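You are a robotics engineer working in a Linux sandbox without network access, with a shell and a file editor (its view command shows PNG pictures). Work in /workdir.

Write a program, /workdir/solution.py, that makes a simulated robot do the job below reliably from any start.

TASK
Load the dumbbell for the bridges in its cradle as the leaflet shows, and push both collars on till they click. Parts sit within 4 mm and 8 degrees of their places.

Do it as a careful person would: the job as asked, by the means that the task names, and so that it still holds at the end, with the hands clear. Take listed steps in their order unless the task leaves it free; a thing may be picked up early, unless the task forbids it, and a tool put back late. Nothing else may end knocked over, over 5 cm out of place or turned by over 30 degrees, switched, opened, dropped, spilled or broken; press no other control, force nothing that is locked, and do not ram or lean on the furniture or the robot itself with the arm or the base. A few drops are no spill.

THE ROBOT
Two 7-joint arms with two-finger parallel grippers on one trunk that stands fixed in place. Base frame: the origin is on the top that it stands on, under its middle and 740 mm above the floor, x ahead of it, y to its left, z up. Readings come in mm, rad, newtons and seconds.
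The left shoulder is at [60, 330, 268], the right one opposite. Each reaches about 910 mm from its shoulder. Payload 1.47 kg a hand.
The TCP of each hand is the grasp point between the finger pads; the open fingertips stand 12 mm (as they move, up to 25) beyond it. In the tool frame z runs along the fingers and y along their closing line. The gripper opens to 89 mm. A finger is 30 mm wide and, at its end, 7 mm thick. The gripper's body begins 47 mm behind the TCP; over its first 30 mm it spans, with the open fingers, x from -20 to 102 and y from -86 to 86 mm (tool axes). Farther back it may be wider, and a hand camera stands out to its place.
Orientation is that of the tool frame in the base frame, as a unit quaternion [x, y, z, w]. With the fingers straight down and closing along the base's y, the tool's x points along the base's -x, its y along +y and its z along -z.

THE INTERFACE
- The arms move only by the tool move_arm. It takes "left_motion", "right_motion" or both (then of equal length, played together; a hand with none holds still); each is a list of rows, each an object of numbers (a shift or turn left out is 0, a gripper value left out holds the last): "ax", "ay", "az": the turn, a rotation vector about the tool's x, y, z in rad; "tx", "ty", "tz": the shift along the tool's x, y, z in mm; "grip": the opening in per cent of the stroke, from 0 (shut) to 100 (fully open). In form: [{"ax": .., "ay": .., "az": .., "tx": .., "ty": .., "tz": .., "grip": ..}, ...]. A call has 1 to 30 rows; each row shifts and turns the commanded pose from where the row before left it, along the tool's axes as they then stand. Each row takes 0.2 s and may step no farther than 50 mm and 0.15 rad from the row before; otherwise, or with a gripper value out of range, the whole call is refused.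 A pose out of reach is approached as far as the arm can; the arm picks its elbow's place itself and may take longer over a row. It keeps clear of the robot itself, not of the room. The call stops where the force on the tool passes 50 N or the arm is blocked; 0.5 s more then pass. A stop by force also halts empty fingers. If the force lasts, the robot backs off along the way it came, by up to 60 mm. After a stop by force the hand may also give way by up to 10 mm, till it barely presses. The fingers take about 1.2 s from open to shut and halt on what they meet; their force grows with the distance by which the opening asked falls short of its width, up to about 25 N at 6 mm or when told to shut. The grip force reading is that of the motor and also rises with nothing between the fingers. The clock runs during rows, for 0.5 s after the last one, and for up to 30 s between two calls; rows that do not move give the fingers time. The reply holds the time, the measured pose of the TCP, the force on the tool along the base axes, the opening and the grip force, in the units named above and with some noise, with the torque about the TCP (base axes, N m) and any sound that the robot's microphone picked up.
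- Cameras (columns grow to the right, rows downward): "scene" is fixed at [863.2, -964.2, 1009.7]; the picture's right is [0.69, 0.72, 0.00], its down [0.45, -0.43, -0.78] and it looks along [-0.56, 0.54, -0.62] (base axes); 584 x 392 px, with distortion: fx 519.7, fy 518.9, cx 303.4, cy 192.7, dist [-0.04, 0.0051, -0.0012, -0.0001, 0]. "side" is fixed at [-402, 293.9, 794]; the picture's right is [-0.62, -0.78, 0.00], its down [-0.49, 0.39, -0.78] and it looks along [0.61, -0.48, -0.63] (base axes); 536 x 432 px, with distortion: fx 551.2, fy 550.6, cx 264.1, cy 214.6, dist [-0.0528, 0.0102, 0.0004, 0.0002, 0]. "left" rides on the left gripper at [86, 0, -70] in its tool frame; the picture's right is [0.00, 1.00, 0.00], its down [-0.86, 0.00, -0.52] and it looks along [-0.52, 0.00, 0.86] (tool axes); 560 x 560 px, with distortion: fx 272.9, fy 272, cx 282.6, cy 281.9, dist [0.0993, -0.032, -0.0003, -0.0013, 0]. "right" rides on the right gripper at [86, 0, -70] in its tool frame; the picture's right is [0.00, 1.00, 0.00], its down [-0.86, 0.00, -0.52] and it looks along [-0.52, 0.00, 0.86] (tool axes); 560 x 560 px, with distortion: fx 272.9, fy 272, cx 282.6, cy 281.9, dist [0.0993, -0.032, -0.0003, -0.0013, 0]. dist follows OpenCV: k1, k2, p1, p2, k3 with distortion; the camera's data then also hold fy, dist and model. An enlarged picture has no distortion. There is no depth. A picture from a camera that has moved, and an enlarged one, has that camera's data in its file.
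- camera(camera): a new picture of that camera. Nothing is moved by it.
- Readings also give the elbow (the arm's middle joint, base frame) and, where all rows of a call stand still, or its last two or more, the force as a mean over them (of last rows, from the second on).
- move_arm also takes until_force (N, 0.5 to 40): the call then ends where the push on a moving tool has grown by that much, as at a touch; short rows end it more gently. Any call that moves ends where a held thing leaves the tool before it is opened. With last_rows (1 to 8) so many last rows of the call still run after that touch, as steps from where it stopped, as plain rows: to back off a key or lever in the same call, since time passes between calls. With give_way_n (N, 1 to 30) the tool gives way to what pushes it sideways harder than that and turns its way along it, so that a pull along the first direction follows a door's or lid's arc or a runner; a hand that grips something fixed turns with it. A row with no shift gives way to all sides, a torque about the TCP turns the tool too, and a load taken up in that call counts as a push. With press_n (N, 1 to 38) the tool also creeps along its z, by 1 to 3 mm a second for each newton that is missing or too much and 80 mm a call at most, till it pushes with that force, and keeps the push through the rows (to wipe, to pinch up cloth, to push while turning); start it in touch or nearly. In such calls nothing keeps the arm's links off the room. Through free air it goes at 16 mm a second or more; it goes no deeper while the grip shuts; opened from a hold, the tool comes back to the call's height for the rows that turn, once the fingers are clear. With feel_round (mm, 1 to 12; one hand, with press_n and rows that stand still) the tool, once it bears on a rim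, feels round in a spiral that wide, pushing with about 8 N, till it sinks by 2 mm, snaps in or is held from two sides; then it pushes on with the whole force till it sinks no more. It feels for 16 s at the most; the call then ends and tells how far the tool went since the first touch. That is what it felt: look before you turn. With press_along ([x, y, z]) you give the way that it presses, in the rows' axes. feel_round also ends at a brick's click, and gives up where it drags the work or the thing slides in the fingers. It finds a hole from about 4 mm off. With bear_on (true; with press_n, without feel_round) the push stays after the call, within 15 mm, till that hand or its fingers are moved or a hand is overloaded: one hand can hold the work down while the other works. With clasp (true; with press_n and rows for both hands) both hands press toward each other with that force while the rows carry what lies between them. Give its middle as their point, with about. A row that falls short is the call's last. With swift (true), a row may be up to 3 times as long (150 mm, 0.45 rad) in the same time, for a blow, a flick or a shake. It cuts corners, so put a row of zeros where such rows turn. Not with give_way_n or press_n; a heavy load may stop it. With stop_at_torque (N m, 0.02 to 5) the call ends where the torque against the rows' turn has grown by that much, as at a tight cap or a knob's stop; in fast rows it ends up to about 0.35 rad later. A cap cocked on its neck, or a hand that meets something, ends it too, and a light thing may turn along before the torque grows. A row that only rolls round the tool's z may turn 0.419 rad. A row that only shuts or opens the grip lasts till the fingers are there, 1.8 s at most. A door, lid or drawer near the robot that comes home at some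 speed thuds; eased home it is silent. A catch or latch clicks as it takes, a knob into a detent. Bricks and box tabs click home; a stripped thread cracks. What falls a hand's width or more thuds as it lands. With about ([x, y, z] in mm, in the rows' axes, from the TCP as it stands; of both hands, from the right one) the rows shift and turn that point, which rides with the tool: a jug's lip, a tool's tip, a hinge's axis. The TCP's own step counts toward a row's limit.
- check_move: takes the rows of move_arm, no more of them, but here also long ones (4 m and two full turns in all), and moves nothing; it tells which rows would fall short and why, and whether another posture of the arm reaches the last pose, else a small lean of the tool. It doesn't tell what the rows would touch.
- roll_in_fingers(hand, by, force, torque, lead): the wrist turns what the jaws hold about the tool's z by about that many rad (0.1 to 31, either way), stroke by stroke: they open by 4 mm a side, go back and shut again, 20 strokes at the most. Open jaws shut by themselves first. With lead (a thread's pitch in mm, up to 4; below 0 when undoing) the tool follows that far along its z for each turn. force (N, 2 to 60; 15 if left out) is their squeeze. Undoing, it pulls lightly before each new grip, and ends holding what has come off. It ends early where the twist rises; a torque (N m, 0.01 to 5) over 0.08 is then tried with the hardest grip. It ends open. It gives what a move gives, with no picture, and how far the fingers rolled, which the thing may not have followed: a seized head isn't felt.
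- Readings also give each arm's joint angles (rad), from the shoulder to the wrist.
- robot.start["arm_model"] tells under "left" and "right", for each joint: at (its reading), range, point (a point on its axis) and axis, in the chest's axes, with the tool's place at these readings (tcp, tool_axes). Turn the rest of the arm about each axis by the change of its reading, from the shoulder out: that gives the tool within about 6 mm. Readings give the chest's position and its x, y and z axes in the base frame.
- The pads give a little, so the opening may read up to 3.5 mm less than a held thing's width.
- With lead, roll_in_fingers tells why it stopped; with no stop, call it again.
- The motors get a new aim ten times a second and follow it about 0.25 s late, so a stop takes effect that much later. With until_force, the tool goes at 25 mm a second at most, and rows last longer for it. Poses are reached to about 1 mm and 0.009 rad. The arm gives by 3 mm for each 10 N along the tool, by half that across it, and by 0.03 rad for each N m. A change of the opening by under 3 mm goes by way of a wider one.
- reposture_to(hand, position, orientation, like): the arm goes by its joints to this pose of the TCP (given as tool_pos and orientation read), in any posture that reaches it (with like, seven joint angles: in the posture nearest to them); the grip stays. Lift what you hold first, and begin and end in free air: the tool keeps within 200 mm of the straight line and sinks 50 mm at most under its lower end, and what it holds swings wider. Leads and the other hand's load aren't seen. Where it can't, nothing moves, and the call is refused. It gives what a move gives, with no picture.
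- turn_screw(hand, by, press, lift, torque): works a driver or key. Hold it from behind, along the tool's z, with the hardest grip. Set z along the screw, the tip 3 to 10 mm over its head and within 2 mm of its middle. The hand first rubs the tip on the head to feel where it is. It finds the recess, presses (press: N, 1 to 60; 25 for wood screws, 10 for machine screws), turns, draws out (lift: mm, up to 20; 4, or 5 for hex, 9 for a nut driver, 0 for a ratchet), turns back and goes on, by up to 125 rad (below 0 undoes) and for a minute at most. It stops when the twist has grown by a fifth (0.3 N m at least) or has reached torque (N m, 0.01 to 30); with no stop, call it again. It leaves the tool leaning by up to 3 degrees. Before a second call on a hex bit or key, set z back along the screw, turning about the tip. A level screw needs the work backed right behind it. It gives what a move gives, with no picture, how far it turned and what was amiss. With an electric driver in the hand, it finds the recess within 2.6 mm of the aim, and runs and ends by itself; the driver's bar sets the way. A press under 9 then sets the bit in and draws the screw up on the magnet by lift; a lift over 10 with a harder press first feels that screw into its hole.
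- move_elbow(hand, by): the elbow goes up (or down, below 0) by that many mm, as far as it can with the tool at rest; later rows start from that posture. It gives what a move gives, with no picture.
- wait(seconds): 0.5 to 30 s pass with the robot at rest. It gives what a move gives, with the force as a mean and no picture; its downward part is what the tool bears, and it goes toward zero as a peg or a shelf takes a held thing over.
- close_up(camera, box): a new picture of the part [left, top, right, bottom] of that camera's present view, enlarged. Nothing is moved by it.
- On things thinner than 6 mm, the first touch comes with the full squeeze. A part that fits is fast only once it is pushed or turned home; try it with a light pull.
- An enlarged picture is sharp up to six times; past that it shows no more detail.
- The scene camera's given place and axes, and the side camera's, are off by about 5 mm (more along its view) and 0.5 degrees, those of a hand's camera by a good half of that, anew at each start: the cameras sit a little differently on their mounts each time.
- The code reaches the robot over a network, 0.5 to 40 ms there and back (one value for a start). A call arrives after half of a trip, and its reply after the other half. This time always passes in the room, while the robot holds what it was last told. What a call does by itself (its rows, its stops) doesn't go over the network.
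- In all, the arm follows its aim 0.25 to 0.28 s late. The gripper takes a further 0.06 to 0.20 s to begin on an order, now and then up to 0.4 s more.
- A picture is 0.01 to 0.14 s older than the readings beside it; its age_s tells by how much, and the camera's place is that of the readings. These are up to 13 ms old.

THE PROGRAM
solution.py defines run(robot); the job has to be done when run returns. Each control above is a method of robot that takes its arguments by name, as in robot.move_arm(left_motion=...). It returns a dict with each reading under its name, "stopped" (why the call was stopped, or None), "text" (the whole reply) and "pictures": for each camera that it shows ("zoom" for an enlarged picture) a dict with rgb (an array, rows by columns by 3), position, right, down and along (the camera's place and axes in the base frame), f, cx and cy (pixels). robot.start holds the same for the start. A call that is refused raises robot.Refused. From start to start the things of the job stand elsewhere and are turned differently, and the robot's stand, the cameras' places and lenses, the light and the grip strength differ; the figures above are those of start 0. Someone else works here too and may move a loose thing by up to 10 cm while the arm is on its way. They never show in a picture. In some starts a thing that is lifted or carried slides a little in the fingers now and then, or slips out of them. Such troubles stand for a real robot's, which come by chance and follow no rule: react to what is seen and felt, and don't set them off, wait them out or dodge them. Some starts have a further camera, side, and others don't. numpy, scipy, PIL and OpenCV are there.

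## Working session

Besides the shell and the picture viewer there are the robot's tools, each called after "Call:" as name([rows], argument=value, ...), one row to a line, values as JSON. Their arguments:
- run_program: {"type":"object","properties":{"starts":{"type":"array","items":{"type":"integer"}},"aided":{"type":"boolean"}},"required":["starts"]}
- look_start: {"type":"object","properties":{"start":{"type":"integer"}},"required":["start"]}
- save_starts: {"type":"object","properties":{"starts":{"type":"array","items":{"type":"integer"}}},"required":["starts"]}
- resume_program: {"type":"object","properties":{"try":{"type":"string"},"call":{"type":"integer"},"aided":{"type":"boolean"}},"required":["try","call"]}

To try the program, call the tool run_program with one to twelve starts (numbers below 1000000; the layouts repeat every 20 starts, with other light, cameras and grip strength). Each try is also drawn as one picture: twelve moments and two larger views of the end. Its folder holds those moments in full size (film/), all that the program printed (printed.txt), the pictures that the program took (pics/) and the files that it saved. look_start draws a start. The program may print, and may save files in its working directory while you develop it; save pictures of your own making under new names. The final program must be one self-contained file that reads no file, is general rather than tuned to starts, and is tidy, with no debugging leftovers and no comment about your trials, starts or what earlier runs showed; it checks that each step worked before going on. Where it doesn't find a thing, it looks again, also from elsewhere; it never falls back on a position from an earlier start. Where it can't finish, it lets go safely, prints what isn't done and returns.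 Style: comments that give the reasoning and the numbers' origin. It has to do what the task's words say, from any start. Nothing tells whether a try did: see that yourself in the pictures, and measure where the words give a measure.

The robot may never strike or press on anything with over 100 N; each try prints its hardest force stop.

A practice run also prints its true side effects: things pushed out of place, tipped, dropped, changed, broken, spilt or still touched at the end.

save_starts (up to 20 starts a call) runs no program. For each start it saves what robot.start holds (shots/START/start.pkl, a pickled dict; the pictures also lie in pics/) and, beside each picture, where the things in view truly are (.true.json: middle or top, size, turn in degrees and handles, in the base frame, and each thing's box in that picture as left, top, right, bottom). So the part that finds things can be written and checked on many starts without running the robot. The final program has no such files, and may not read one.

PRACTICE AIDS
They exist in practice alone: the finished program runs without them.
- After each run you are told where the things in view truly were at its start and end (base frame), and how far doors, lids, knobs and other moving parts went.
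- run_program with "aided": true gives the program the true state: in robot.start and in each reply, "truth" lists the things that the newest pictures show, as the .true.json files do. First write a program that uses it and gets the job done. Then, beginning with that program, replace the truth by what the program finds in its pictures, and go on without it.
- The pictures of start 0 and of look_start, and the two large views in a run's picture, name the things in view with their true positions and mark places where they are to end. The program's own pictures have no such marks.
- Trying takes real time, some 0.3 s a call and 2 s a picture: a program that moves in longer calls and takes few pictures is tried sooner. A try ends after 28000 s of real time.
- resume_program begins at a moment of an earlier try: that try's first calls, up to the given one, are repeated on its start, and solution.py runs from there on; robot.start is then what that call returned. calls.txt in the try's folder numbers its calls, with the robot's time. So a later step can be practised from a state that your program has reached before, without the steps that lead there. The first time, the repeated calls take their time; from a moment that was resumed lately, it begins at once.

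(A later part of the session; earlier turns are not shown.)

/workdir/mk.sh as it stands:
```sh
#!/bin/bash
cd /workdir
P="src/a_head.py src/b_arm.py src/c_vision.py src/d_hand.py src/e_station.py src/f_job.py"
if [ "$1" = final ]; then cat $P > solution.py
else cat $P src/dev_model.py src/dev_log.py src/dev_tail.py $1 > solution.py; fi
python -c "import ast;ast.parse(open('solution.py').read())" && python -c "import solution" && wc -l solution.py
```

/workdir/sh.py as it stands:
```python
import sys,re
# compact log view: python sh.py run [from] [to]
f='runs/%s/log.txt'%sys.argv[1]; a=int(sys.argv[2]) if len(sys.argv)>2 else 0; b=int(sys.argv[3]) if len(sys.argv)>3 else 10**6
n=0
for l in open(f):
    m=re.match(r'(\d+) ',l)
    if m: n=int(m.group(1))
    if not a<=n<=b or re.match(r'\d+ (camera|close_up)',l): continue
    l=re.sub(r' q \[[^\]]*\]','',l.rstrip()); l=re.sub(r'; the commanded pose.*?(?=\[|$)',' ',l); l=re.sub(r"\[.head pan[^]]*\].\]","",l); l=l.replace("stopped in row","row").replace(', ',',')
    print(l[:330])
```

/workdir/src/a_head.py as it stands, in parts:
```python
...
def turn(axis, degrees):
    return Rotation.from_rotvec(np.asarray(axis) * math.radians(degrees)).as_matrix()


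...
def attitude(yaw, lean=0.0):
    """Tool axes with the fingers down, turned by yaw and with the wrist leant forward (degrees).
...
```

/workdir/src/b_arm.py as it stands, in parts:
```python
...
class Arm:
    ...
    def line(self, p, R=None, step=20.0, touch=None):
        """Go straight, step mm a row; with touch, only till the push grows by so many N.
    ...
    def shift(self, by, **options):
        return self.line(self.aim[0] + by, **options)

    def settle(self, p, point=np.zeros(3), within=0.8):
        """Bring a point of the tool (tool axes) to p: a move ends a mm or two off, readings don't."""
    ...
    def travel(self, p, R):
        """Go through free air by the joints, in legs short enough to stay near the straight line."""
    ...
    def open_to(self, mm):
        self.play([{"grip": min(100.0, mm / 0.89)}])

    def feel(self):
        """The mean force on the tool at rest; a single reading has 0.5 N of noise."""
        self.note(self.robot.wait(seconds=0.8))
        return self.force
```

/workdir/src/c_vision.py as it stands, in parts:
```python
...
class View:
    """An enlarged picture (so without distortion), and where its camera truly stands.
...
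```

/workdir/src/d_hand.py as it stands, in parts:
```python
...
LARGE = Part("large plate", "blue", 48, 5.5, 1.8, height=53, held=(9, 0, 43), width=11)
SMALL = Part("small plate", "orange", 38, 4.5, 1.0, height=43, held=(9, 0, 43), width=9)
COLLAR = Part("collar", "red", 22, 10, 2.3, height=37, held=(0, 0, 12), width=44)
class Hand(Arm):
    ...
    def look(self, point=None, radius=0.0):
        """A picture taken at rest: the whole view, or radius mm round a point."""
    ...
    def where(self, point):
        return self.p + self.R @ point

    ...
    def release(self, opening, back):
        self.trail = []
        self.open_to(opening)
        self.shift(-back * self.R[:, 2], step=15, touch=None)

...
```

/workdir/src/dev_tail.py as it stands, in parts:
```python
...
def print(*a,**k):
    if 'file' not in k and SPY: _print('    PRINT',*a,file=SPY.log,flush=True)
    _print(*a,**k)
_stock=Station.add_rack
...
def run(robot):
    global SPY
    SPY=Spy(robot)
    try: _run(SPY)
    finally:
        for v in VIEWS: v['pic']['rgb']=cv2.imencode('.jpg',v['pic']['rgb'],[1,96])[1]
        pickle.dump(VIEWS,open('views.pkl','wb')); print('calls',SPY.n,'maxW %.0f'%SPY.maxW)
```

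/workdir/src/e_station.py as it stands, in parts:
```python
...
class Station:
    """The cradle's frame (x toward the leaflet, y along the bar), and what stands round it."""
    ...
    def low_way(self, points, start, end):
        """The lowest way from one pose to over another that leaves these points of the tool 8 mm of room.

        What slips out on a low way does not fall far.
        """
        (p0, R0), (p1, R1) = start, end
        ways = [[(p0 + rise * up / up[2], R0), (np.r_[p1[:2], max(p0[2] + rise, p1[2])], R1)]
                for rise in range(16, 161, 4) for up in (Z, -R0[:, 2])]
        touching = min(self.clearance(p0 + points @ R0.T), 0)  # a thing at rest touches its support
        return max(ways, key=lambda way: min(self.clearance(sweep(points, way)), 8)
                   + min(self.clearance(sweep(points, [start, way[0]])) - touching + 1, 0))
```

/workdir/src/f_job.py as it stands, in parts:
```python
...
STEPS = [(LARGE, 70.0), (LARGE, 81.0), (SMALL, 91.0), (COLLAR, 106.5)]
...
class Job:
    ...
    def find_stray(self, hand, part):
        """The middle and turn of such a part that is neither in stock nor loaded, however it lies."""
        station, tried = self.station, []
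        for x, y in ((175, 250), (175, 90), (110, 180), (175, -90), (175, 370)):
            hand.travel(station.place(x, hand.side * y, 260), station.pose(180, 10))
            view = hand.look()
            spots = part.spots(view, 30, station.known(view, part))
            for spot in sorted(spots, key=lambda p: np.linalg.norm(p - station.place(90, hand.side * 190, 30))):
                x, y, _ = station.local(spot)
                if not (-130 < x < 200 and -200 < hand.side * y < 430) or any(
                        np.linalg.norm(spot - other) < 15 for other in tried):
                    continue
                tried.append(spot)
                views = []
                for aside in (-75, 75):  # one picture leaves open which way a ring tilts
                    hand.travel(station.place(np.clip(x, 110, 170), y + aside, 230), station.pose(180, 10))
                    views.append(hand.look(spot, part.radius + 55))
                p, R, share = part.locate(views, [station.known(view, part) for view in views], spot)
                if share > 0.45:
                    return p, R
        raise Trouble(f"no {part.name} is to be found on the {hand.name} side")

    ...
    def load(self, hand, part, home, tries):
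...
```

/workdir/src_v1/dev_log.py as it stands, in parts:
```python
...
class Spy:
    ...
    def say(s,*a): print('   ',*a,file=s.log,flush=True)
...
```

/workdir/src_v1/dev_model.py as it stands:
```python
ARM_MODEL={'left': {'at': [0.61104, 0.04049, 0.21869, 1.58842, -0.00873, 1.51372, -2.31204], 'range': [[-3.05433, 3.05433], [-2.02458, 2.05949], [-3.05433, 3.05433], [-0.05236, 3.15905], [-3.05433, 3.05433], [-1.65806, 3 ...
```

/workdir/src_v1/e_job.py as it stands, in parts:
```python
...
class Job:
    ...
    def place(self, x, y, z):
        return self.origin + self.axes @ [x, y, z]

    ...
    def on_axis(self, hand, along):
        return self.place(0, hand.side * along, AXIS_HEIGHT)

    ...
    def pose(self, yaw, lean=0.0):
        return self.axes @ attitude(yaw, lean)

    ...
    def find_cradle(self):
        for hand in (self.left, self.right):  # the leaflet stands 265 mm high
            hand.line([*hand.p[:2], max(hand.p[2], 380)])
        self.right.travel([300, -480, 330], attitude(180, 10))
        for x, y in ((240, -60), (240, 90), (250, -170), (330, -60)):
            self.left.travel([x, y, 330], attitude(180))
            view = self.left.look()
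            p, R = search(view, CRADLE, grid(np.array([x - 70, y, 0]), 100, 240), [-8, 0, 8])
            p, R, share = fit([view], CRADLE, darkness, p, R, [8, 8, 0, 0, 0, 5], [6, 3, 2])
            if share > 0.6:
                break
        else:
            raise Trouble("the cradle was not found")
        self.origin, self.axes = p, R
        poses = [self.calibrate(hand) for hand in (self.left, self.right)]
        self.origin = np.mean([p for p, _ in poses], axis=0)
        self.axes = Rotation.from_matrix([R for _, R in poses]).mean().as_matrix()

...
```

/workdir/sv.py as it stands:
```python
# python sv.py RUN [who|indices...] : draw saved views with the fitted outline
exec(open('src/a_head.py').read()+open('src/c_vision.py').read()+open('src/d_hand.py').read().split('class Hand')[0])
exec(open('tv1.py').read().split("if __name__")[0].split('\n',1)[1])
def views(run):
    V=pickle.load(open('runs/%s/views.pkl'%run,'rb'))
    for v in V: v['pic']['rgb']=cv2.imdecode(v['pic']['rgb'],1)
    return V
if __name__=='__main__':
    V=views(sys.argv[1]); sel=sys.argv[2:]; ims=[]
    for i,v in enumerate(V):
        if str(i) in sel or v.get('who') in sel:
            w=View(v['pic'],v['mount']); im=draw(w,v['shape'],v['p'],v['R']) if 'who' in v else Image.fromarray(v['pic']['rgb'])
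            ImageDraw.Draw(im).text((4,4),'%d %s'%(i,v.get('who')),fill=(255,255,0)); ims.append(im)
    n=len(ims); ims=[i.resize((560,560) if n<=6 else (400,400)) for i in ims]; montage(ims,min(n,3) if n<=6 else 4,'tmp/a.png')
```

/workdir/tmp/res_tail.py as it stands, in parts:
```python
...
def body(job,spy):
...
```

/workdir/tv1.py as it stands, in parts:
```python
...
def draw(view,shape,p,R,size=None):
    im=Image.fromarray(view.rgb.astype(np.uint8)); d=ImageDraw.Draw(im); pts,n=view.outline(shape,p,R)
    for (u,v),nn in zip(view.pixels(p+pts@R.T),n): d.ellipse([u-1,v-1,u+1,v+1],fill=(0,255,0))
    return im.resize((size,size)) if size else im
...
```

```bash
cd /workdir && sed -i 's/tool 8 mm of room/tool 10 mm of room/; s/min(self.clearance(sweep(points, way)), 8)/min(self.clearance(sweep(points, way)), 10)/' src/e_station.py && sed -i 's/, step=15, touch=None)/, step=15)/' src/d_hand.py && ./mk.sh
```

```text
1053 solution.py
```

Call:
run_program(starts=[0,7,17,14], aided=true)

```text
start 0: the program ran to its end; ended at 567 s after 352 calls; force stops 0; side effects: none; picture: runs/019_start0/film.png
truly, at the start (base frame, mm): dumbbell bar middle [228.0, -86.0, 20.0], turned 168.0 degrees; large weight plate middle [248.0, 86.0, 53.0], turned 180.0 degrees; large weight plate middle [248.0, 132.0, 53.0], turned 180.0 degrees; small weight plate middle [247.0, 178.0, 43.0], turned 180.0 degrees; large weight plate middle [247.0, -286.0, 53.0], turned 180.0 degrees; large weight plate middle [247.0, -332.0, 53.0], turned 180.0 degrees; small weight plate middle [243.0, -378.0, 43.0], turned 0.0 degrees; lock collar middle [243.0, 224.0, 37.0], turned 180.0 degrees; lock collar middle [243.0, -424.0, 37.0], turned 0.0 degrees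; leaflet middle [419.0, -132.0, 133.0], turned -89.0 degrees; leaflet middle [671.0, -100.0, 133.0], turned 90.0 degrees
truly, at the end (base frame, mm): dumbbell bar middle [125.0, -98.0, 62.0], turned -179.0 degrees; large weight plate middle [124.0, -28.0, 60.0], turned -179.0 degrees; large weight plate middle [123.0, -17.0, 60.0], turned -179.0 degrees; small weight plate middle [123.0, -7.0, 60.0], turned -179.0 degrees; large weight plate middle [126.0, -169.0, 61.0], turned -179.0 degrees; large weight plate middle [126.0, -180.0, 61.0], turned -179.0 degrees; small weight plate middle [126.0, -190.0, 60.0], turned -179.0 degrees; lock collar middle [243.0, 210.0, 35.0], turned -51.0 degrees; lock collar middle [127.0, -206.0, 62.0], turned -179.0 degrees; leaflet middle [419.0, -132.0, 133.0], turned -89.0 degrees
the left collar at 106 mm: it slipped out of the fingers
the left collar at 106 mm: the way was blocked
Stopped: the collar lies where it cannot be gripped. Not in place: the left collar at 106 mm.
calls 352 maxW 378

start 7: the program ran to its end; ended at 400 s after 252 calls; force stops 0; side effects: none; picture: runs/019_start7/film.png
truly, at the start (base frame, mm): dumbbell bar middle [229.0, -65.0, 20.0], turned -178.0 degrees; large weight plate middle [248.0, 136.0, 53.0], turned 180.0 degrees; large weight plate middle [248.0, 182.0, 53.0], turned -180.0 degrees; small weight plate middle [247.0, 228.0, 43.0], turned 180.0 degrees; large weight plate middle [248.0, -236.0, 53.0], turned 180.0 degrees; large weight plate middle [248.0, -282.0, 53.0], turned 180.0 degrees; small weight plate middle [243.0, -328.0, 43.0], turned 0.0 degrees; lock collar middle [243.0, 274.0, 37.0], turned 180.0 degrees; lock collar middle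 [243.0, -374.0, 37.0], turned 0.0 degrees; leaflet middle [415.0, -67.0, 133.0], turned -89.0 degrees
truly, at the end (base frame, mm): dumbbell bar middle [124.0, -52.0, 62.0], turned 180.0 degrees; large weight plate middle [124.0, 19.0, 60.0], turned 180.0 degrees; large weight plate middle [124.0, 30.0, 60.0], turned 180.0 degrees; small weight plate middle [124.0, 40.0, 60.0], turned 180.0 degrees; large weight plate middle [124.0, -123.0, 60.0], turned -180.0 degrees; large weight plate middle [124.0, -134.0, 60.0], turned -180.0 degrees; small weight plate middle [242.0, -251.0, 30.0], turned -91.0 degrees; lock collar middle [243.0, 274.0, 37.0], turned -180.0 degrees; lock collar middle [243.0, -374.0, 37.0], turned 0.0 degrees; leaflet middle [415.0, -67.0, 133.0], turned -89.0 degrees
the right small plate at 91 mm: it slipped out of the fingers
Stopped: the small plate lies where it cannot be gripped. Not in place: the right small plate at 91 mm, the left collar at 106 mm, the right collar at 106 mm.
calls 252 maxW 367

start 17: the program ran to its end; ended at 787 s after 465 calls; force stops 0; side effects: none; picture: runs/019_start17/film.png
truly, at the start (base frame, mm): dumbbell bar middle [221.0, -67.0, 20.0], turned -161.0 degrees; large weight plate middle [248.0, 86.0, 53.0], turned 180.0 degrees; large weight plate middle [248.0, 132.0, 53.0], turned 180.0 degrees; small weight plate middle [247.0, 178.0, 43.0], turned 180.0 degrees; large weight plate middle [247.0, -286.0, 53.0], turned 180.0 degrees; large weight plate middle [247.0, -332.0, 53.0], turned 180.0 degrees; small weight plate middle [243.0, -378.0, 43.0], turned 0.0 degrees; lock collar middle [243.0, 224.0, 37.0], turned 180.0 degrees; lock collar middle [243.0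, -424.0, 37.0], turned 0.0 degrees; leaflet middle [418.0, -87.0, 133.0], turned -91.0 degrees; leaflet middle [671.0, -100.0, 133.0], turned 90.0 degrees
truly, at the end (base frame, mm): dumbbell bar middle [125.0, -100.0, 62.0], turned -179.0 degrees; large weight plate middle [124.0, -29.0, 60.0], turned -179.0 degrees; large weight plate middle [124.0, -18.0, 60.0], turned -179.0 degrees; small weight plate middle [124.0, -8.0, 60.0], turned -179.0 degrees; large weight plate middle [126.0, -170.0, 61.0], turned -179.0 degrees; large weight plate middle [126.0, -181.0, 61.0], turned -179.0 degrees; small weight plate middle [126.0, -191.0, 60.0], turned -179.0 degrees; lock collar middle [124.0, 8.0, 62.0], turned 1.0 degrees; lock collar middle [126.0, -207.0, 62.0], turned -179.0 degrees; leaflet middle [418.0, -87.0, 133.0], turned -91.0 degrees
the bar: the fingers did not get down round it
the left collar at 106 mm: the way was blocked
the left collar at 106 mm: the way was blocked
the left collar at 106 mm: the way was blocked
the left collar at 106 mm: the way was blocked
The dumbbell is loaded, and both collars clicked.
calls 465 maxW 383

start 14: the program ran to its end; ended at 544 s after 340 calls; force stops 0; side effects: none; picture: runs/019_start14/film.png
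truly, at the start (base frame, mm): dumbbell bar middle [248.0, -20.0, 20.0], turned -170.0 degrees; large weight plate middle [248.0, 186.0, 53.0], turned 180.0 degrees; large weight plate middle [248.0, 232.0, 53.0], turned 180.0 degrees; small weight plate middle [247.0, 278.0, 43.0], turned 180.0 degrees; large weight plate middle [248.0, -186.0, 53.0], turned 180.0 degrees; large weight plate middle [247.0, -232.0, 53.0], turned 180.0 degrees; small weight plate middle [243.0, -278.0, 43.0], turned 0.0 degrees; lock collar middle [243.0, 324.0, 37.0], turned 180.0 degrees; lock collar middle [243.0, -324.0, 37.0], turned 0.0 degrees; leaflet middle [412.0, -23.0, 133.0], turned -91.0 degrees; leaflet middle [671.0, 0.0, 133.0], turned 90.0 degrees
truly, at the end (base frame, mm): dumbbell bar middle [124.0, 2.0, 62.0], turned -180.0 degrees; large weight plate middle [124.0, 72.0, 60.0], turned -180.0 degrees; large weight plate middle [124.0, 83.0, 60.0], turned -180.0 degrees; small weight plate middle [124.0, 93.0, 60.0], turned -180.0 degrees; large weight plate middle [124.0, -69.0, 60.0], turned -180.0 degrees; large weight plate middle [124.0, -80.0, 60.0], turned -180.0 degrees; small weight plate middle [124.0, -90.0, 61.0], turned -180.0 degrees; lock collar middle [124.0, 110.0, 62.0], turned 0.0 degrees; lock collar middle [124.0, -106.0, 62.0], turned -180.0 degrees; leaflet middle [412.0, -23.0, 133.0], turned -91.0 degrees
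The dumbbell is loaded, and both collars clicked.
calls 340 maxW 396
```

```bash
cd /workdir; grep -n PRINT runs/019_start*/log.txt | cut -c1-200; echo; python sh.py 019_start0 305 352
```

```text
runs/019_start0/log.txt:417:    PRINT the left collar at 106 mm: it slipped out of the fingers
runs/019_start0/log.txt:449:    PRINT the left collar at 106 mm: the way was blocked
runs/019_start0/log.txt:472:    PRINT Stopped: the collar lies where it cannot be gripped. Not in place: the left collar at 106 mm.
runs/019_start0/log.txt:477:    PRINT calls 352 maxW 378
runs/019_start14/log.txt:464:    PRINT The dumbbell is loaded, and both collars clicked.
runs/019_start14/log.txt:465:    PRINT calls 340 maxW 396
runs/019_start17/log.txt:64:    PRINT the bar: the fingers did not get down round it
runs/019_start17/log.txt:451:    PRINT the left collar at 106 mm: the way was blocked
runs/019_start17/log.txt:492:    PRINT the left collar at 106 mm: the way was blocked
runs/019_start17/log.txt:532:    PRINT the left collar at 106 mm: the way was blocked
runs/019_start17/log.txt:572:    PRINT the left collar at 106 mm: the way was blocked
runs/019_start17/log.txt:642:    PRINT The dumbbell is loaded, and both collars clicked.
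runs/019_start17/log.txt:643:    PRINT calls 465 maxW 383
runs/019_start7/log.txt:315:    PRINT the right small plate at 91 mm: it slipped out of the fingers
runs/019_start7/log.txt:329:    PRINT Stopped: the small plate lies where it cannot be gripped. Not in place: the right small plate at 91 mm, the left collar at 106 mm, the right collar at 106 mm.
runs/019_start7/log.txt:334:    PRINT calls 252 maxW 367

    FIT confirm v29 [243.16 224.14  36.68] moved [-0.18 -1.33 -0.32] axis [0.01 1.   0.  ] share 0.78 [('lock',[243.0,224.0,37.0],180.0,90)]
306 483s move l [247.8,225.0,87.8] F [-0.1,0.2,0.9] M [0.04,0.03,0.01] w 56.2 W345
307 484s move l [249.1,223.8,88.8] F [-0.3,-0.3,-0.7] M [-0.02,0.03,-0.01] w 56.2 W345
308 486s move l [245.4,223.3,50.0] F [0.9,0.9,4.4] M [0.07,-0.12,0.01] w 56.2 W346
      changed [('lock',245,224,37,-180,90)]
309 488s move l [246.4,222.8,51.3] F [1.0,0.9,5.9] M [0.04,-0.17,0.0] w 42.9 W346
      changed [('lock',243,224,37,177,91)]
310 491s move l [246.1,223.3,74.8] F [3.9,0.5,0.9] M [0.01,-0.17,-0.04] w 31.8 W350
    PRINT the left collar at 106 mm: it slipped out of the fingers
      changed [('lock',244,224,36,0,90)]
311 493s move l [245.9,223.3,74.7] F [0.1,-0.4,-0.2] M [0.02,0.0,0.01] w 42.3 W350
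312 495s move l [252.6,223.1,162.8] F [-0.3,0.3,-0.8] M [0.02,0.03,0.03] w 42.3 W354
313 497s repo l [299.5,150.1,259.7] F [-0.2,0.0,1.3] M [0.04,-0.02,-0.02] w 42.3 W346
314 498s wait l [299.4,150.3,259.6] F [-0.9,-0.2,0.2] M [0.05,-0.01,0.0] w 42.3 W347
316 500s repo l [241.0,151.9,229.3] F [-0.5,-0.5,-0.1] M [0.0,0.01,-0.01] w 42.0 W336
317 501s wait l [241.1,151.8,230.1] F [-0.4,-0.2,0.4] M [-0.03,-0.04,-0.01] w 42.5 W336
319 502s repo l [241.1,302.0,229.5] F [-1.0,0.3,-0.2] M [-0.02,-0.01,-0.02] w 42.5 W342
320 504s wait l [241.1,302.0,229.5] F [-0.4,0.6,0.7] M [0.04,-0.02,0.03] w 42.5 W342
    FIT locate v32 [244.66 224.19  36.83] moved [ 0.58  0.18 -1.17] axis [-0.  1. -0.] share 0.80 [('lock',[244.0,224.0,36.0],0.0,90)]
322 509s move l [241.1,302.0,229.4] F [0.1,0.6,0.3] M [0.05,0.0,-0.01] w 56.1 W342
323 511s repo l [254.3,224.0,123.3] F [0.1,0.4,0.4] M [-0.01,0.0,0.04] w 56.1 W345
324 513s wait l [254.3,224.0,123.3] F [-0.5,0.5,0.3] M [-0.02,-0.03,-0.02] w 56.1 W345
    FIT confirm v33 [244.3  224.65  36.08] moved [-0.36  0.46 -0.74] axis [ 0.01  1.   -0.  ] share 0.78 [('lock',[244.0,224.0,36.0],0.0,90)]
326 514s move l [248.9,224.8,87.6] F [-0.1,-0.1,-0.5] M [0.01,0.01,0.0] w 55.8 W345
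327 514s move l [249.1,224.9,87.9] F [0.6,0.0,0.7] M [0.02,-0.02,-0.01] w 55.8 W345
328 517s move l [247.4,223.6,49.7] F [0.6,-0.5,3.6] M [0.04,-0.09,0.01] w 56.3 W346
      changed [('lock',247,224,36,0,90)]
329 518s move l [248.6,223.2,51.3] F [0.6,0.3,8.3] M [0.02,-0.21,-0.06] w 43.3 W346
      changed [('lock',245,226,57,1,90)]
330 521s move l [246.2,224.8,72.1] F [-0.2,0.0,-0.2] M [0.01,0.03,-0.02] w 43.3 W349
      changed [('lock',241,80,61,0,90)]
331 527s move l [244.2,78.8,75.5] F [-0.4,0.5,-1.3] M [-0.02,-0.01,-0.01] w 42.7 W331
      changed [('lock',240,49,63,1,90)]
332 529s move l [244.2,47.6,76.7] F [-0.4,-0.2,-1.5] M [0.03,0.03,-0.03] w 42.7 W335
      changed [('dumbbell',125,-98,62,-179,90),('large',123,-17,60,-179,90),('small',123,-7,60,-179,90),('large',126,-169,61,-179,90),('large',126,-180,61,-179,90),('small',126,-190,60,-179,90),('lock',162,49,65,2,91),('lock',127,-206,62,-179,90)]
333 534s move l [167.3,47.5,78.1] F [3.9,0.8,0.8] M [-0.01,0.0,0.04] w 42.7 W325 row 20 (left hand): UNTIL 
    PRINT the left collar at 106 mm: the way was blocked
      changed [('lock',238,52,65,2,90)]
334 538s move l [242.1,51.0,78.8] F [-0.3,-0.6,0.0] M [-0.04,-0.02,-0.02] w 42.7 W333
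      changed [('lock',240,199,59,2,90)]
335 544s move l [242.2,197.8,73.5] F [-1.0,-0.5,-0.1] M [0.01,0.01,0.03] w 42.7 W352
      changed [('lock',239,228,59,2,90)]
336 546s move l [240.7,226.6,73.1] F [-0.2,0.7,0.7] M [0.0,-0.02,-0.01] w 42.7 W357
      changed [('lock',239,228,47,2,90)]
337 547s move l [240.9,227.2,61.2] F [-0.5,0.7,1.9] M [0.02,0.02,-0.01] w 42.7 W356 row 4 (left hand): UNTIL 
      changed [('lock',244,210,35,-52,0)]
338 548s move l [240.9,227.1,61.1] F [0.7,-0.7,-0.2] M [-0.04,0.0,0.02] w 52.3 W356
      changed [('lock',243,210,35,-51,0)]
339 550s move l [248.4,226.7,151.5] F [0.2,0.5,0.3] M [-0.01,-0.01,0.0] w 52.3 W362
340 553s repo l [299.2,149.5,260.1] F [0.0,0.3,0.1] M [0.01,0.01,0.03] w 52.3 W346
341 554s wait l [299.1,149.7,260.0] F [0.1,0.8,0.1] M [0.02,-0.03,0.03] w 52.3 W346
343 555s repo l [239.7,137.2,229.8] F [-0.3,-0.3,0.7] M [0.0,0.0,0.02] w 52.3 W339
344 556s wait l [240.2,137.2,230.1] F [0.9,0.2,-0.4] M [0.01,-0.03,-0.02] w 52.3 W339
346 558s repo l [240.2,287.3,229.7] F [0.0,1.1,0.2] M [0.0,0.02,0.01] w 52.3 W343
347 559s wait l [240.4,287.0,229.8] F [0.2,-0.2,0.1] M [0.0,0.0,0.02] w 52.3 W343
    FIT locate v36 [243.57 209.49  36.05] moved [ 0.01  0.28 -1.95] axis [ 0.68 -0.18  0.71] share 0.77 [('lock',[243.0,210.0,35.0],-51.0,0)]
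    PRINT Stopped: the collar lies where it cannot be gripped. Not in place: the left collar at 106 mm.
349 565s move l [240.4,287.0,229.7] F [-0.5,0.1,-0.3] M [0.03,-0.03,0.0] w 62.4 W343
350 566s move l [240.4,287.0,229.7] F [-0.7,0.2,0.2] M [-0.01,0.04,-0.01] w 62.4 W343
351 566s move r [299.6,-350.5,260.1] F [0.5,0.1,-0.7] M [0.0,0.01,0.03] w 41.5 W343
352 567s move r [299.6,-350.5,260.1] F [0.2,0.3,-0.3] M [-0.01,0.02,0.0] w 41.5 W343
    PRINT calls 352 maxW 378
```

```bash
cd /workdir && python sh.py 019_start7 232 252; echo; python sh.py 019_start14 228 340 | grep -B4 -A4 "UNTIL\|heard" | grep -v "wait\|changed" | tail -50 | cut -c1-170
```

```text
232 369s move r [254.2,-327.6,127.3] F [-0.5,0.5,-0.1] M [-0.01,0.0,-0.04] w 29.4 W347
233 371s move r [245.6,-328.3,89.0] F [0.0,-0.4,0.9] M [0.03,0.02,0.0] w 29.4 W347
234 373s move r [245.6,-328.1,89.1] F [-0.8,-0.5,-0.3] M [-0.04,0.0,-0.01] w 9.2 W347
      changed [('small',247,-328,61,-175,90)]
235 376s move r [246.4,-328.1,117.5] F [-0.9,0.1,-3.0] M [0.01,0.0,0.0] w 8.6 W347
      changed [('small',242,-251,30,-91,0)]
236 380s move r [242.4,-249.0,119.8] F [0.2,-0.7,-0.8] M [0.0,0.01,0.04] w 0.2 W347 row 18 (right hand): the held thing left the tool 
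    PRINT the right small plate at 91 mm: it slipped out of the fingers
237 381s move r [242.3,-249.0,119.7] F [-0.8,0.6,0.6] M [0.01,0.0,0.03] w 10.0 W347
238 382s move r [260.1,-248.4,207.3] F [-0.8,-0.7,-0.2] M [0.0,-0.02,0.03] w 10.0 W347
239 383s repo r [300.0,-300.4,260.3] F [-0.1,-0.5,-0.8] M [0.03,0.03,-0.02] w 10.0 W347
240 385s wait r [299.9,-300.0,260.2] F [0.2,-0.3,-0.1] M [-0.02,-0.04,-0.02] w 10.0 W347
242 386s repo r [245.5,-326.3,229.9] F [-0.9,0.1,0.5] M [-0.01,0.0,-0.01] w 10.0 W347
243 387s wait r [245.7,-326.2,230.1] F [0.5,0.2,0.0] M [-0.02,0.02,0.0] w 10.0 W347
245 389s repo r [245.7,-250.9,229.6] F [0.2,-0.4,0.1] M [-0.01,0.04,0.03] w 10.0 W347
246 390s repo r [245.4,-175.1,230.3] F [-0.8,0.0,-0.9] M [0.02,-0.06,0.01] w 10.0 W347
247 391s wait r [245.3,-175.6,230.3] F [0.0,0.7,-0.4] M [-0.03,-0.03,-0.01] w 10.0 W347
    FIT locate v28 [ 243.04 -250.81   29.38] moved [0.58 0.3  0.38] axis [-0.01 -0.    1.  ] share 0.94 [('small',[242.0,-251.0,30.0],-91.0,0)]
    PRINT Stopped: the small plate lies where it cannot be gripped. Not in place: the right small plate at 91 mm,the left collar at 106 mm,the right collar at 106 mm.
249 397s move l [299.8,200.2,260.4] F [0.1,0.8,0.5] M [0.01,-0.01,-0.02] w 42.1 W347
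250 398s move l [299.8,200.1,260.4] F [0.3,-0.2,-0.1] M [0.01,0.0,0.01] w 42.1 W347
251 399s move r [245.3,-175.9,230.0] F [0.3,0.1,0.6] M [0.02,0.01,0.0] w 20.0 W347
252 400s move r [245.3,-175.9,230.0] F [1.1,-0.7,-0.6] M [0.01,0.05,0.03] w 20.0 W347
    PRINT calls 252 maxW 367

228 365s move l [130.6,109.8,73.8] F [0.0,0.4,0.8] M [-0.03,-0.01,-0.03] w 31.9 W328 row 14 (left hand): UNTIL 
229 366s move l [130.1,117.3,73.9] F [0.3,-0.4,0.1] M [0.0,0.01,-0.02] w 31.9 W331
230 368s move l [169.4,117.6,155.3] F [0.3,-0.4,0.6] M [-0.03,-0.04,0.01] w 31.9 W346
231 370s repo l [234.4,184.1,208.4] F [-1.1,-0.6,-0.1] M [-0.03,0.0,0.0] w 31.9 W346
232 372s repo l [300.4,249.2,260.7] F [0.3,0.0,0.1] M [-0.04,0.02,-0.03] w 31.9 W335
--
259 414s move r [145.3,-137.9,104.0] F [1.0,-0.4,-0.2] M [-0.03,-0.01,-0.03] w 31.8 W335
260 415s move r [144.5,-139.2,106.2] F [0.8,-0.7,-0.2] M [0.01,0.0,-0.01] w 31.8 W335
261 417s move r [129.9,-139.3,74.7] F [0.4,-0.9,-0.3] M [0.02,-0.01,-0.01] w 31.8 W335
262 420s move r [129.4,-113.9,75.2] F [-0.2,-0.5,-0.3] M [0.06,0.01,-0.03] w 31.8 W335 row 13 (right hand): UNTIL 
263 421s move r [129.5,-113.8,75.1] F [0.1,-1.1,0.5] M [0.01,-0.05,-0.03] w 31.8 W335 row 4 (right hand): UNTIL 
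264 423s move r [129.7,-112.9,74.7] F [0.7,-10.1,1.8] M [0.17,-0.04,-0.03] w 31.8 W335
265 424s move r [129.8,-109.7,75.2] F [3.7,-16.1,6.3] M [0.3,-0.01,-0.15] w 31.8 W335
--
297 475s move r [144.1,-148.7,104.8] F [0.3,0.1,0.3] M [-0.01,0.0,0.02] w 32.0 W335
298 475s move r [144.7,-148.0,105.8] F [0.1,-1.4,-0.5] M [0.01,0.01,-0.04] w 32.0 W335
299 478s move r [129.4,-147.8,74.5] F [-0.1,0.3,0.8] M [-0.01,0.01,0.0] w 32.0 W335
300 480s move r [130.3,-130.9,74.6] F [0.6,-1.6,0.7] M [0.01,0.02,0.02] w 32.0 W335 row 9 (right hand): UNTIL ['heard: snap']
301 481s move r [130.7,-139.0,74.3] F [-0.9,0.3,0.2] M [0.02,-0.01,0.0] w 32.0 W335
302 483s move r [169.1,-139.7,156.0] F [-0.5,-0.4,0.5] M [0.02,0.01,-0.01] w 32.0 W335
303 485s repo r [234.2,-195.1,208.1] F [0.1,-0.6,0.3] M [0.02,0.02,-0.01] w 32.0 W335
304 487s repo r [299.0,-250.5,260.1] F [0.4,-0.3,-0.2] M [0.02,-0.04,-0.02] w 32.0 W335
--
333 532s move l [145.1,147.6,105.5] F [0.1,0.3,0.0] M [-0.01,0.02,-0.03] w 31.7 W343
334 532s move l [145.3,147.7,105.8] F [0.5,0.1,0.8] M [0.04,0.01,0.02] w 31.7 W343
335 535s move l [131.0,148.4,74.1] F [1.2,0.0,-0.6] M [0.0,0.02,0.03] w 31.7 W338
336 537s move l [130.7,134.8,73.8] F [0.5,-0.1,0.6] M [-0.01,-0.02,0.02] w 31.7 W334 row 9 (left hand): UNTIL ['heard: snap']
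337 538s move l [131.1,143.0,75.0] F [0.3,-0.2,-0.5] M [0.01,0.01,0.0] w 31.7 W337
338 540s move l [170.2,143.7,156.6] F [0.2,-0.9,0.4] M [0.03,-0.02,0.0] w 31.7 W348
339 542s repo l [234.6,196.1,207.9] F [0.5,0.7,-0.1] M [0.0,-0.03,0.05] w 31.7 W345
340 544s repo l [300.6,249.7,259.6] F [-0.1,1.0,0.0] M [-0.04,0.03,-0.02] w 31.7 W335
```

```bash
cd /workdir && cat > res.py <<'EOF'
# python res.py RUN body.py : dev build that resumes with the calibration of RUN and runs body(job, spy)
import sys,pickle,subprocess,numpy as np
from scipy.spatial.transform import Rotation
V=pickle.load(open('runs/%s/views.pkl'%sys.argv[1],'rb'))
mount={};gain={};poses=[]
for v in V:
    mount[v['hand']]=list(map(float,v['mount']))
    if np.ndim(v['gain']): gain[v['hand']]=list(map(float,v['gain']))
    if v.get('who')=='calibrate': poses.append((v['p'],v['R']))
origin=np.mean([p for p,_ in poses],axis=0).tolist(); axes=Rotation.from_matrix([R for _,R in poses]).mean().as_matrix().tolist()
open('tmp/res_tail.py','w').write('''
STATE=%r
def setup(job,done):
    """done: (left count, right count) of parts gone from the racks; all but 'lost' are loaded"""
    st=job.station
    for h,(gone,loaded) in zip(job.hands,done):
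        items=[(q,st.place(x,h.side*y,q.height)) for q,x,y in((LARGE,123,186),(LARGE,123,232),(SMALL,121,278),(COLLAR,118.5,324))]
        _stock(st,items); st.stock=[i for i in st.stock if not any(i is j for j in items[:gone])]
        st.loaded+=[(q,st.on_axis(h,home)) for q,home in STEPS[:loaded]]
def _run(spy):
    r=spy.r
    start=dict(r.wait(seconds=0.5)); start['arm_model']=ARM_MODEL
    start['pictures']={n:r.camera(camera=n)['pictures'][n] for n in ('left','right')}
    spy.start=start
    job=Job(spy); job.station=Station(np.array(STATE['origin']),np.array(STATE['axes']),[h.linkage.shoulder for h in job.hands])
    for h in job.hands:
        h.mount=np.array(STATE['mount'].get(h.name,[0]*6)); h.gain=np.array(STATE['gain'].get(h.name,[1,1,1.]))
    try: body(job,spy)
    except (Trouble,Again,spy.Refused) as why: print('Not done:',repr(why))
'''%dict(origin=origin,axes=axes,mount=mount,gain=gain)+open(sys.argv[2]).read())
subprocess.run(['./mk.sh','tmp/res_tail.py'])
print(origin)
EOF
python - <<'EOF'
s=open('/workdir/sv.py').read()
s=s.replace("View(v['pic'],v['mount'])","View(v['pic'],v['mount'],v.get('gain',1.0))")
open('/workdir/sv.py','w').write(s)
s=open('/workdir/tv1.py').read().replace("view.rgb.astype(np.uint8)","view.rgb.clip(0,255).astype(np.uint8)")
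open('/workdir/tv1.py','w').write(s)
EOF
python sh.py 019_start14 55 85 | cut -c1-140 | grep -v changed; python sv.py 019_start0 31 32 35 36
```

```text
55 80s move l [247.4,-20.3,68.9] F [0.1,0.5,-0.9] M [0.01,-0.02,-0.04] w 51.9 W312
56 82s move l [247.8,-19.5,29.4] F [0.6,0.0,1.1] M [0.0,0.01,0.0] w 51.9 W287
57 84s move l [247.8,-19.3,29.3] F [1.1,0.1,0.1] M [-0.04,0.01,-0.03] w 29.7 W287
58 85s wait l [247.6,-19.3,29.2] F [0.4,-0.7,0.6] M [-0.02,-0.02,-0.06] w 29.7 W287
    BARHELD [ 0.87 -0.    8.8 ] [0.37 0.   8.8 ] [247.65 -19.7   20.4 ] [[248.0,-20.0,20.0]]
60 89s move l [247.3,-19.7,112.0] F [-0.3,-0.1,-6.4] M [-0.01,0.03,-0.01] w 29.7 W337
61 95s move l [126.3,1.3,112.1] F [-0.5,-0.1,-6.3] M [-0.02,-0.03,-0.04] w 29.7 W362
62 96s wait l [126.4,1.1,112.4] F [0.3,-0.5,-6.6] M [-0.01,0.01,0.0] w 29.7 W362
    BARHELD [0.37 0.   8.8 ] [0.62 0.   8.8 ] [124.85   0.49 103.74] [[125.0,1.0,104.0]]
64 99s move l [125.9,0.6,70.5] F [0.4,0.2,-6.8] M [-0.03,-0.02,0.01] w 29.7 W329 row 13 (left hand): UNTIL 
65 100s wait l [125.9,0.5,70.5] F [0.2,1.1,-6.4] M [-0.01,-0.04,-0.01] w 29.7 W329
66 102s move l [126.7,1.0,70.8] F [0.2,0.4,0.6] M [-0.03,0.0,0.02] w 42.0 W330
67 104s move l [145.2,0.8,177.5] F [-0.1,0.0,-0.1] M [-0.02,0.04,0.01] w 42.0 W396
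68 106s repo l [197.1,83.5,206.1] F [-0.2,-0.5,-0.5] M [-0.05,0.0,0.01] w 42.0 W342
69 108s repo l [248.3,166.4,232.4] F [-0.2,0.3,0.6] M [-0.01,-0.02,0.01] w 42.0 W343
70 109s repo l [300.2,249.5,260.1] F [0.3,-0.1,0.3] M [-0.01,-0.01,-0.01] w 42.0 W334
71 110s move l [300.2,249.5,260.1] F [0.1,-0.1,0.1] M [-0.01,0.02,-0.02] w 29.8 W334
72 111s repo l [264.5,179.5,170.0] F [0.2,-0.1,0.1] M [-0.03,0.01,0.02] w 29.8 W339
73 113s wait l [264.5,179.6,170.3] F [0.2,0.8,0.0] M [0.03,-0.01,0.0] w 29.8 W339
    FIT confirm v13 [247.53 186.03  52.64] moved [-1.03  6.38 -0.36] axis [0. 1. 0.] share 1.00 [('large',[248.0,186.0,53.0],180.0,90)]
75 114s repo l [263.0,186.1,170.6] F [-0.9,-0.7,0.4] M [-0.02,0.02,0.01] w 29.8 W347
76 115s wait l [263.0,186.0,170.6] F [0.4,0.6,-0.1] M [0.0,-0.01,0.01] w 29.8 W347
    FIT confirm v14 [247.7  186.    52.75] moved [ 0.18 -0.02  0.1 ] axis [-0.  1.  0.] share 1.00 [('large',[248.0,186.0,53.0],180.0,90)]
78 116s move l [255.6,185.1,136.9] F [0.2,0.4,0.4] M [-0.02,0.02,0.0] w 29.8 W347
79 117s move l [255.8,186.2,136.1] F [-1.0,-0.2,-0.7] M [-0.01,0.0,0.0] w 29.8 W347
80 119s move l [248.2,187.1,96.6] F [0.0,0.1,-0.5] M [0.02,0.0,-0.01] w 29.8 W346
81 120s move l [248.2,186.9,96.5] F [-0.7,-1.2,-0.5] M [-0.02,-0.02,0.01] w 10.9 W346
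82 123s move l [248.0,187.4,128.8] F [-0.6,0.2,-4.2] M [0.03,-0.04,0.04] w 10.9 W350
83 125s move l [240.7,145.8,128.3] F [-0.7,0.6,-4.7] M [-0.01,0.0,0.03] w 10.9 W345
84 130s move l [129.6,144.3,105.3] F [0.0,0.6,-4.3] M [0.0,-0.01,0.0] w 10.9 W389
85 132s wait l [129.8,144.3,105.4] F [0.4,0.0,-5.0] M [0.0,-0.02,0.01] w 10.9 W389
```

View /workdir/tmp/a.png

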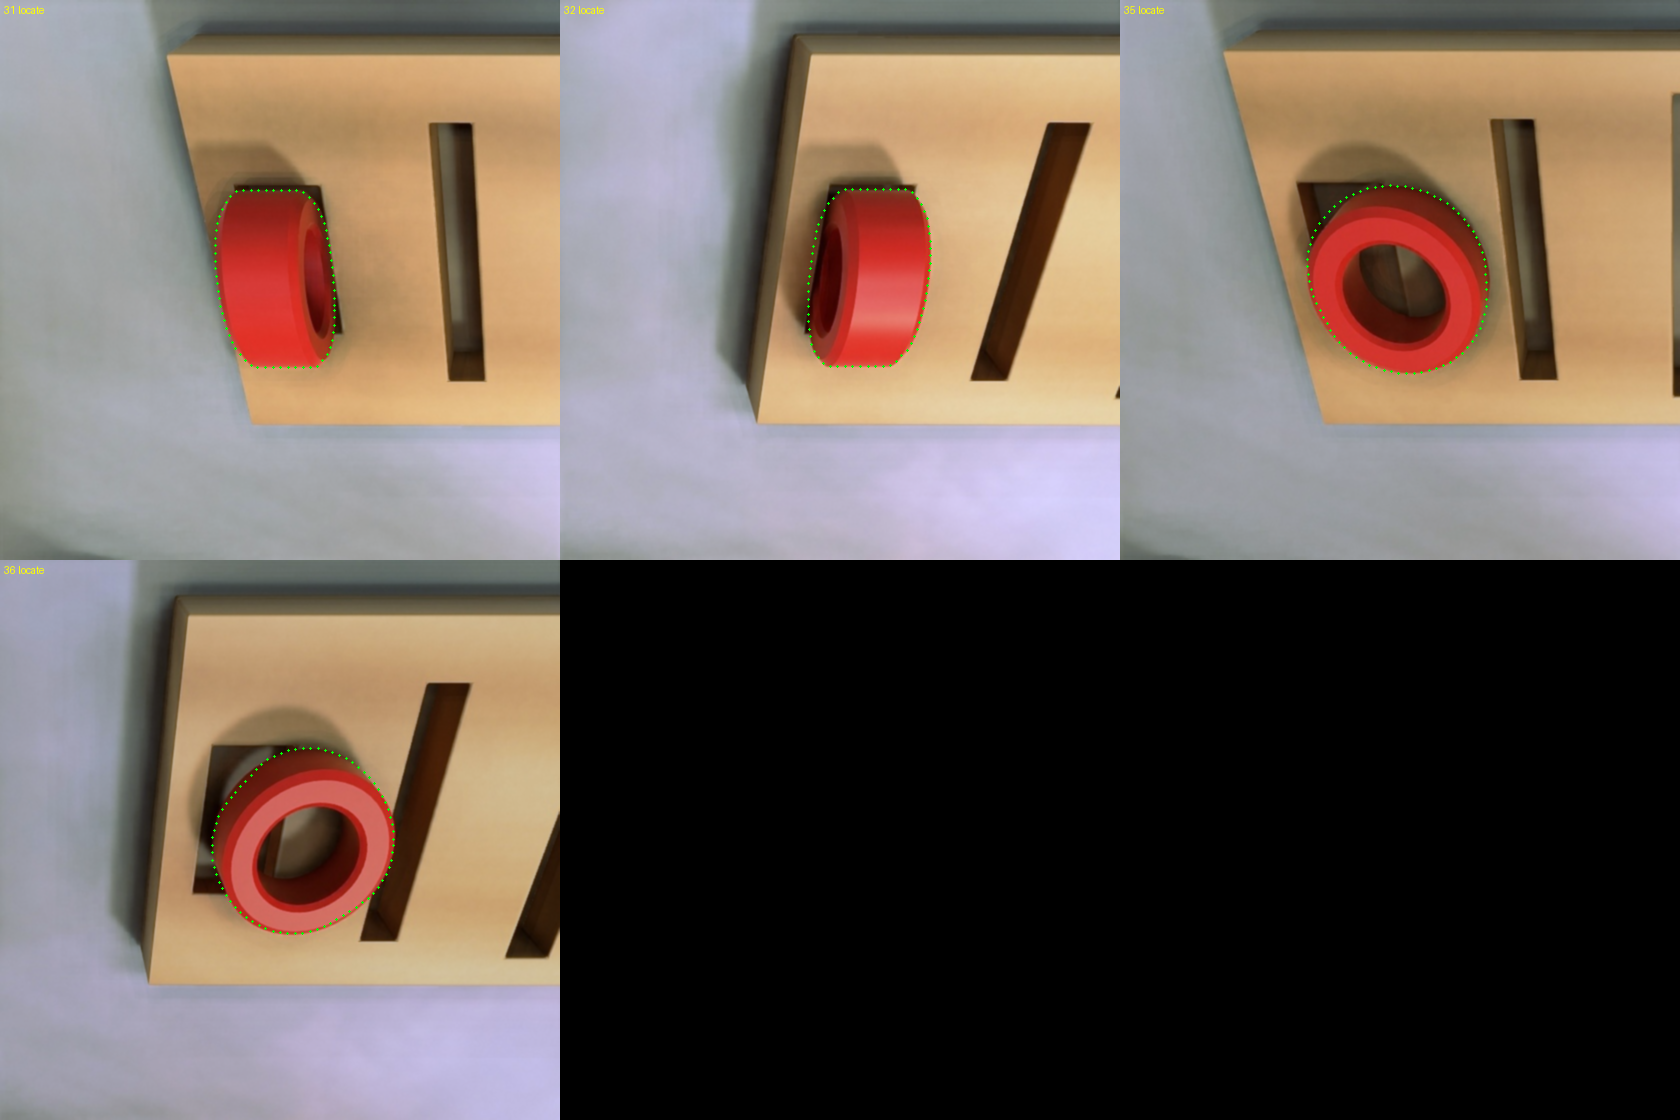

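```bash
cd /workdir && python - <<'EOF'
def sub(path, a, b):
    s=open(path).read(); assert s.count(a)==1,(path,a,s.count(a)); open(path,'w').write(s.replace(a,b))
sub('src/f_job.py','''                for aside in (-75, 75):  # one picture leaves open which way a ring tilts
                    hand.travel(station.place(np.clip(x, 110, 170), y + aside, 230), station.pose(180, 10))
''','''                for yaw in (90, 180, 270):  # two pictures leave open which way a ring tilts
                    R = station.pose(yaw, 10)
                    hand.travel(station.place(np.clip(x, 110, 150), y, 200) + 35 * R[:, 0] * [1, 1, 0], R)
''')
EOF
cat > tmp/b1.py <<'EOF'
def tr(spy,name):
    spy.camera(camera='scene'); 
    spy.say('TRUTH',[(t['centre'],t['yaw'],t['tilt']) for t in spy.truth if name in t['name'] and abs(t['centre'][1])<170])
def body(job,spy):
    setup(job,[(1,0),(0,0)]); h=job.left; st=job.station
    R=turn(X,-25)@attitude(180,12)
    h.line([245,90,110],R,step=8); h.shift(-40*Z,step=3,touch=3)
    h.open_to(60); h.shift(-20*R[:,2]); h.shift(90*Z); tr(spy,'large')
    p,T=job.find_stray(h,LARGE)
    R=attitude(180+45); away=-R[:,0]*[1,1,0]   # the plate's middle lies away from the camera
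    h.open_to(89)
    def tcp(d,z): return np.r_[p[:2],0]-away*(d+15)+Z*(z+12.5)
    h.travel(tcp(28,90),R); h.line(tcp(28,20)); h.settle(tcp(28,20))
    h.shift(-25*Z,step=2,touch=3); spy.say('table at tcp z',h.p[2]); z0=h.p[2]
    h.shift(5.5*Z); h.settle(np.r_[h.p[:2],z0+5.5])
    h.line(np.r_[tcp(20.5,0)[:2],h.aim[0][2]],step=2,touch=4)
    h.open_to(0); spy.say('width',h.width,h.feel()); tr(spy,'large')
    h.look(p,80)
    L=48+21
    g0=h.aim[0].copy()
    for th in range(15,91,15):
        t=math.radians(th)
        h.line(g0+away*L*(1-math.cos(t))+Z*L*math.sin(t),step=4); spy.say(th,h.feel()); tr(spy,'large')
        if h.width<70: return
    h.shift(8*Z,step=2); h.feel(); tr(spy,'large'); h.look(h.where([-15,0,32]),80)
    h.shift(-20*Z,step=2,touch=3); h.feel(); tr(spy,'large')
    h.open_to(89); h.shift(60*Z,step=5); tr(spy,'large')
EOF
python res.py 019_start14 tmp/b1.py
```

```text
1100 solution.py
[124.5621963920853, -0.0387418208147442, 0.0]
```

Call:
resume_program(try="019_start14", call=83, aided=true)

```text
start 14: the program ran to its end; ended at 177 s after 41 calls; force stops 0; side effects: none; picture: runs/020_start14/film.png
truly, at the start (base frame, mm): dumbbell bar middle [248.0, -20.0, 20.0], turned -170.0 degrees; large weight plate middle [248.0, 186.0, 53.0], turned 180.0 degrees; large weight plate middle [248.0, 232.0, 53.0], turned 180.0 degrees; small weight plate middle [247.0, 278.0, 43.0], turned 180.0 degrees; large weight plate middle [248.0, -186.0, 53.0], turned 180.0 degrees; large weight plate middle [247.0, -232.0, 53.0], turned 180.0 degrees; small weight plate middle [243.0, -278.0, 43.0], turned 0.0 degrees; lock collar middle [243.0, 324.0, 37.0], turned 180.0 degrees; lock collar middle [243.0,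 -324.0, 37.0], turned 0.0 degrees; leaflet middle [412.0, -23.0, 133.0], turned -91.0 degrees; leaflet middle [671.0, 0.0, 133.0], turned 90.0 degrees
truly, at the end (base frame, mm): dumbbell bar middle [125.0, 0.0, 62.0], turned 180.0 degrees; large weight plate middle [248.0, 92.0, 6.0], turned -96.0 degrees; large weight plate middle [248.0, 232.0, 53.0], turned 180.0 degrees; small weight plate middle [247.0, 278.0, 43.0], turned 180.0 degrees; large weight plate middle [248.0, -186.0, 53.0], turned 180.0 degrees; large weight plate middle [247.0, -232.0, 53.0], turned 180.0 degrees; small weight plate middle [243.0, -278.0, 43.0], turned 0.0 degrees; lock collar middle [243.0, 324.0, 37.0], turned 180.0 degrees; lock collar middle [243.0, -324.0, 37.0], turned 0.0 degrees; leaflet middle [412.0, -23.0, 133.0], turned -91.0 degrees; leaflet middle [671.0, 0.0, 133.0], turned 90.0 degrees
calls 38 maxW 387
```

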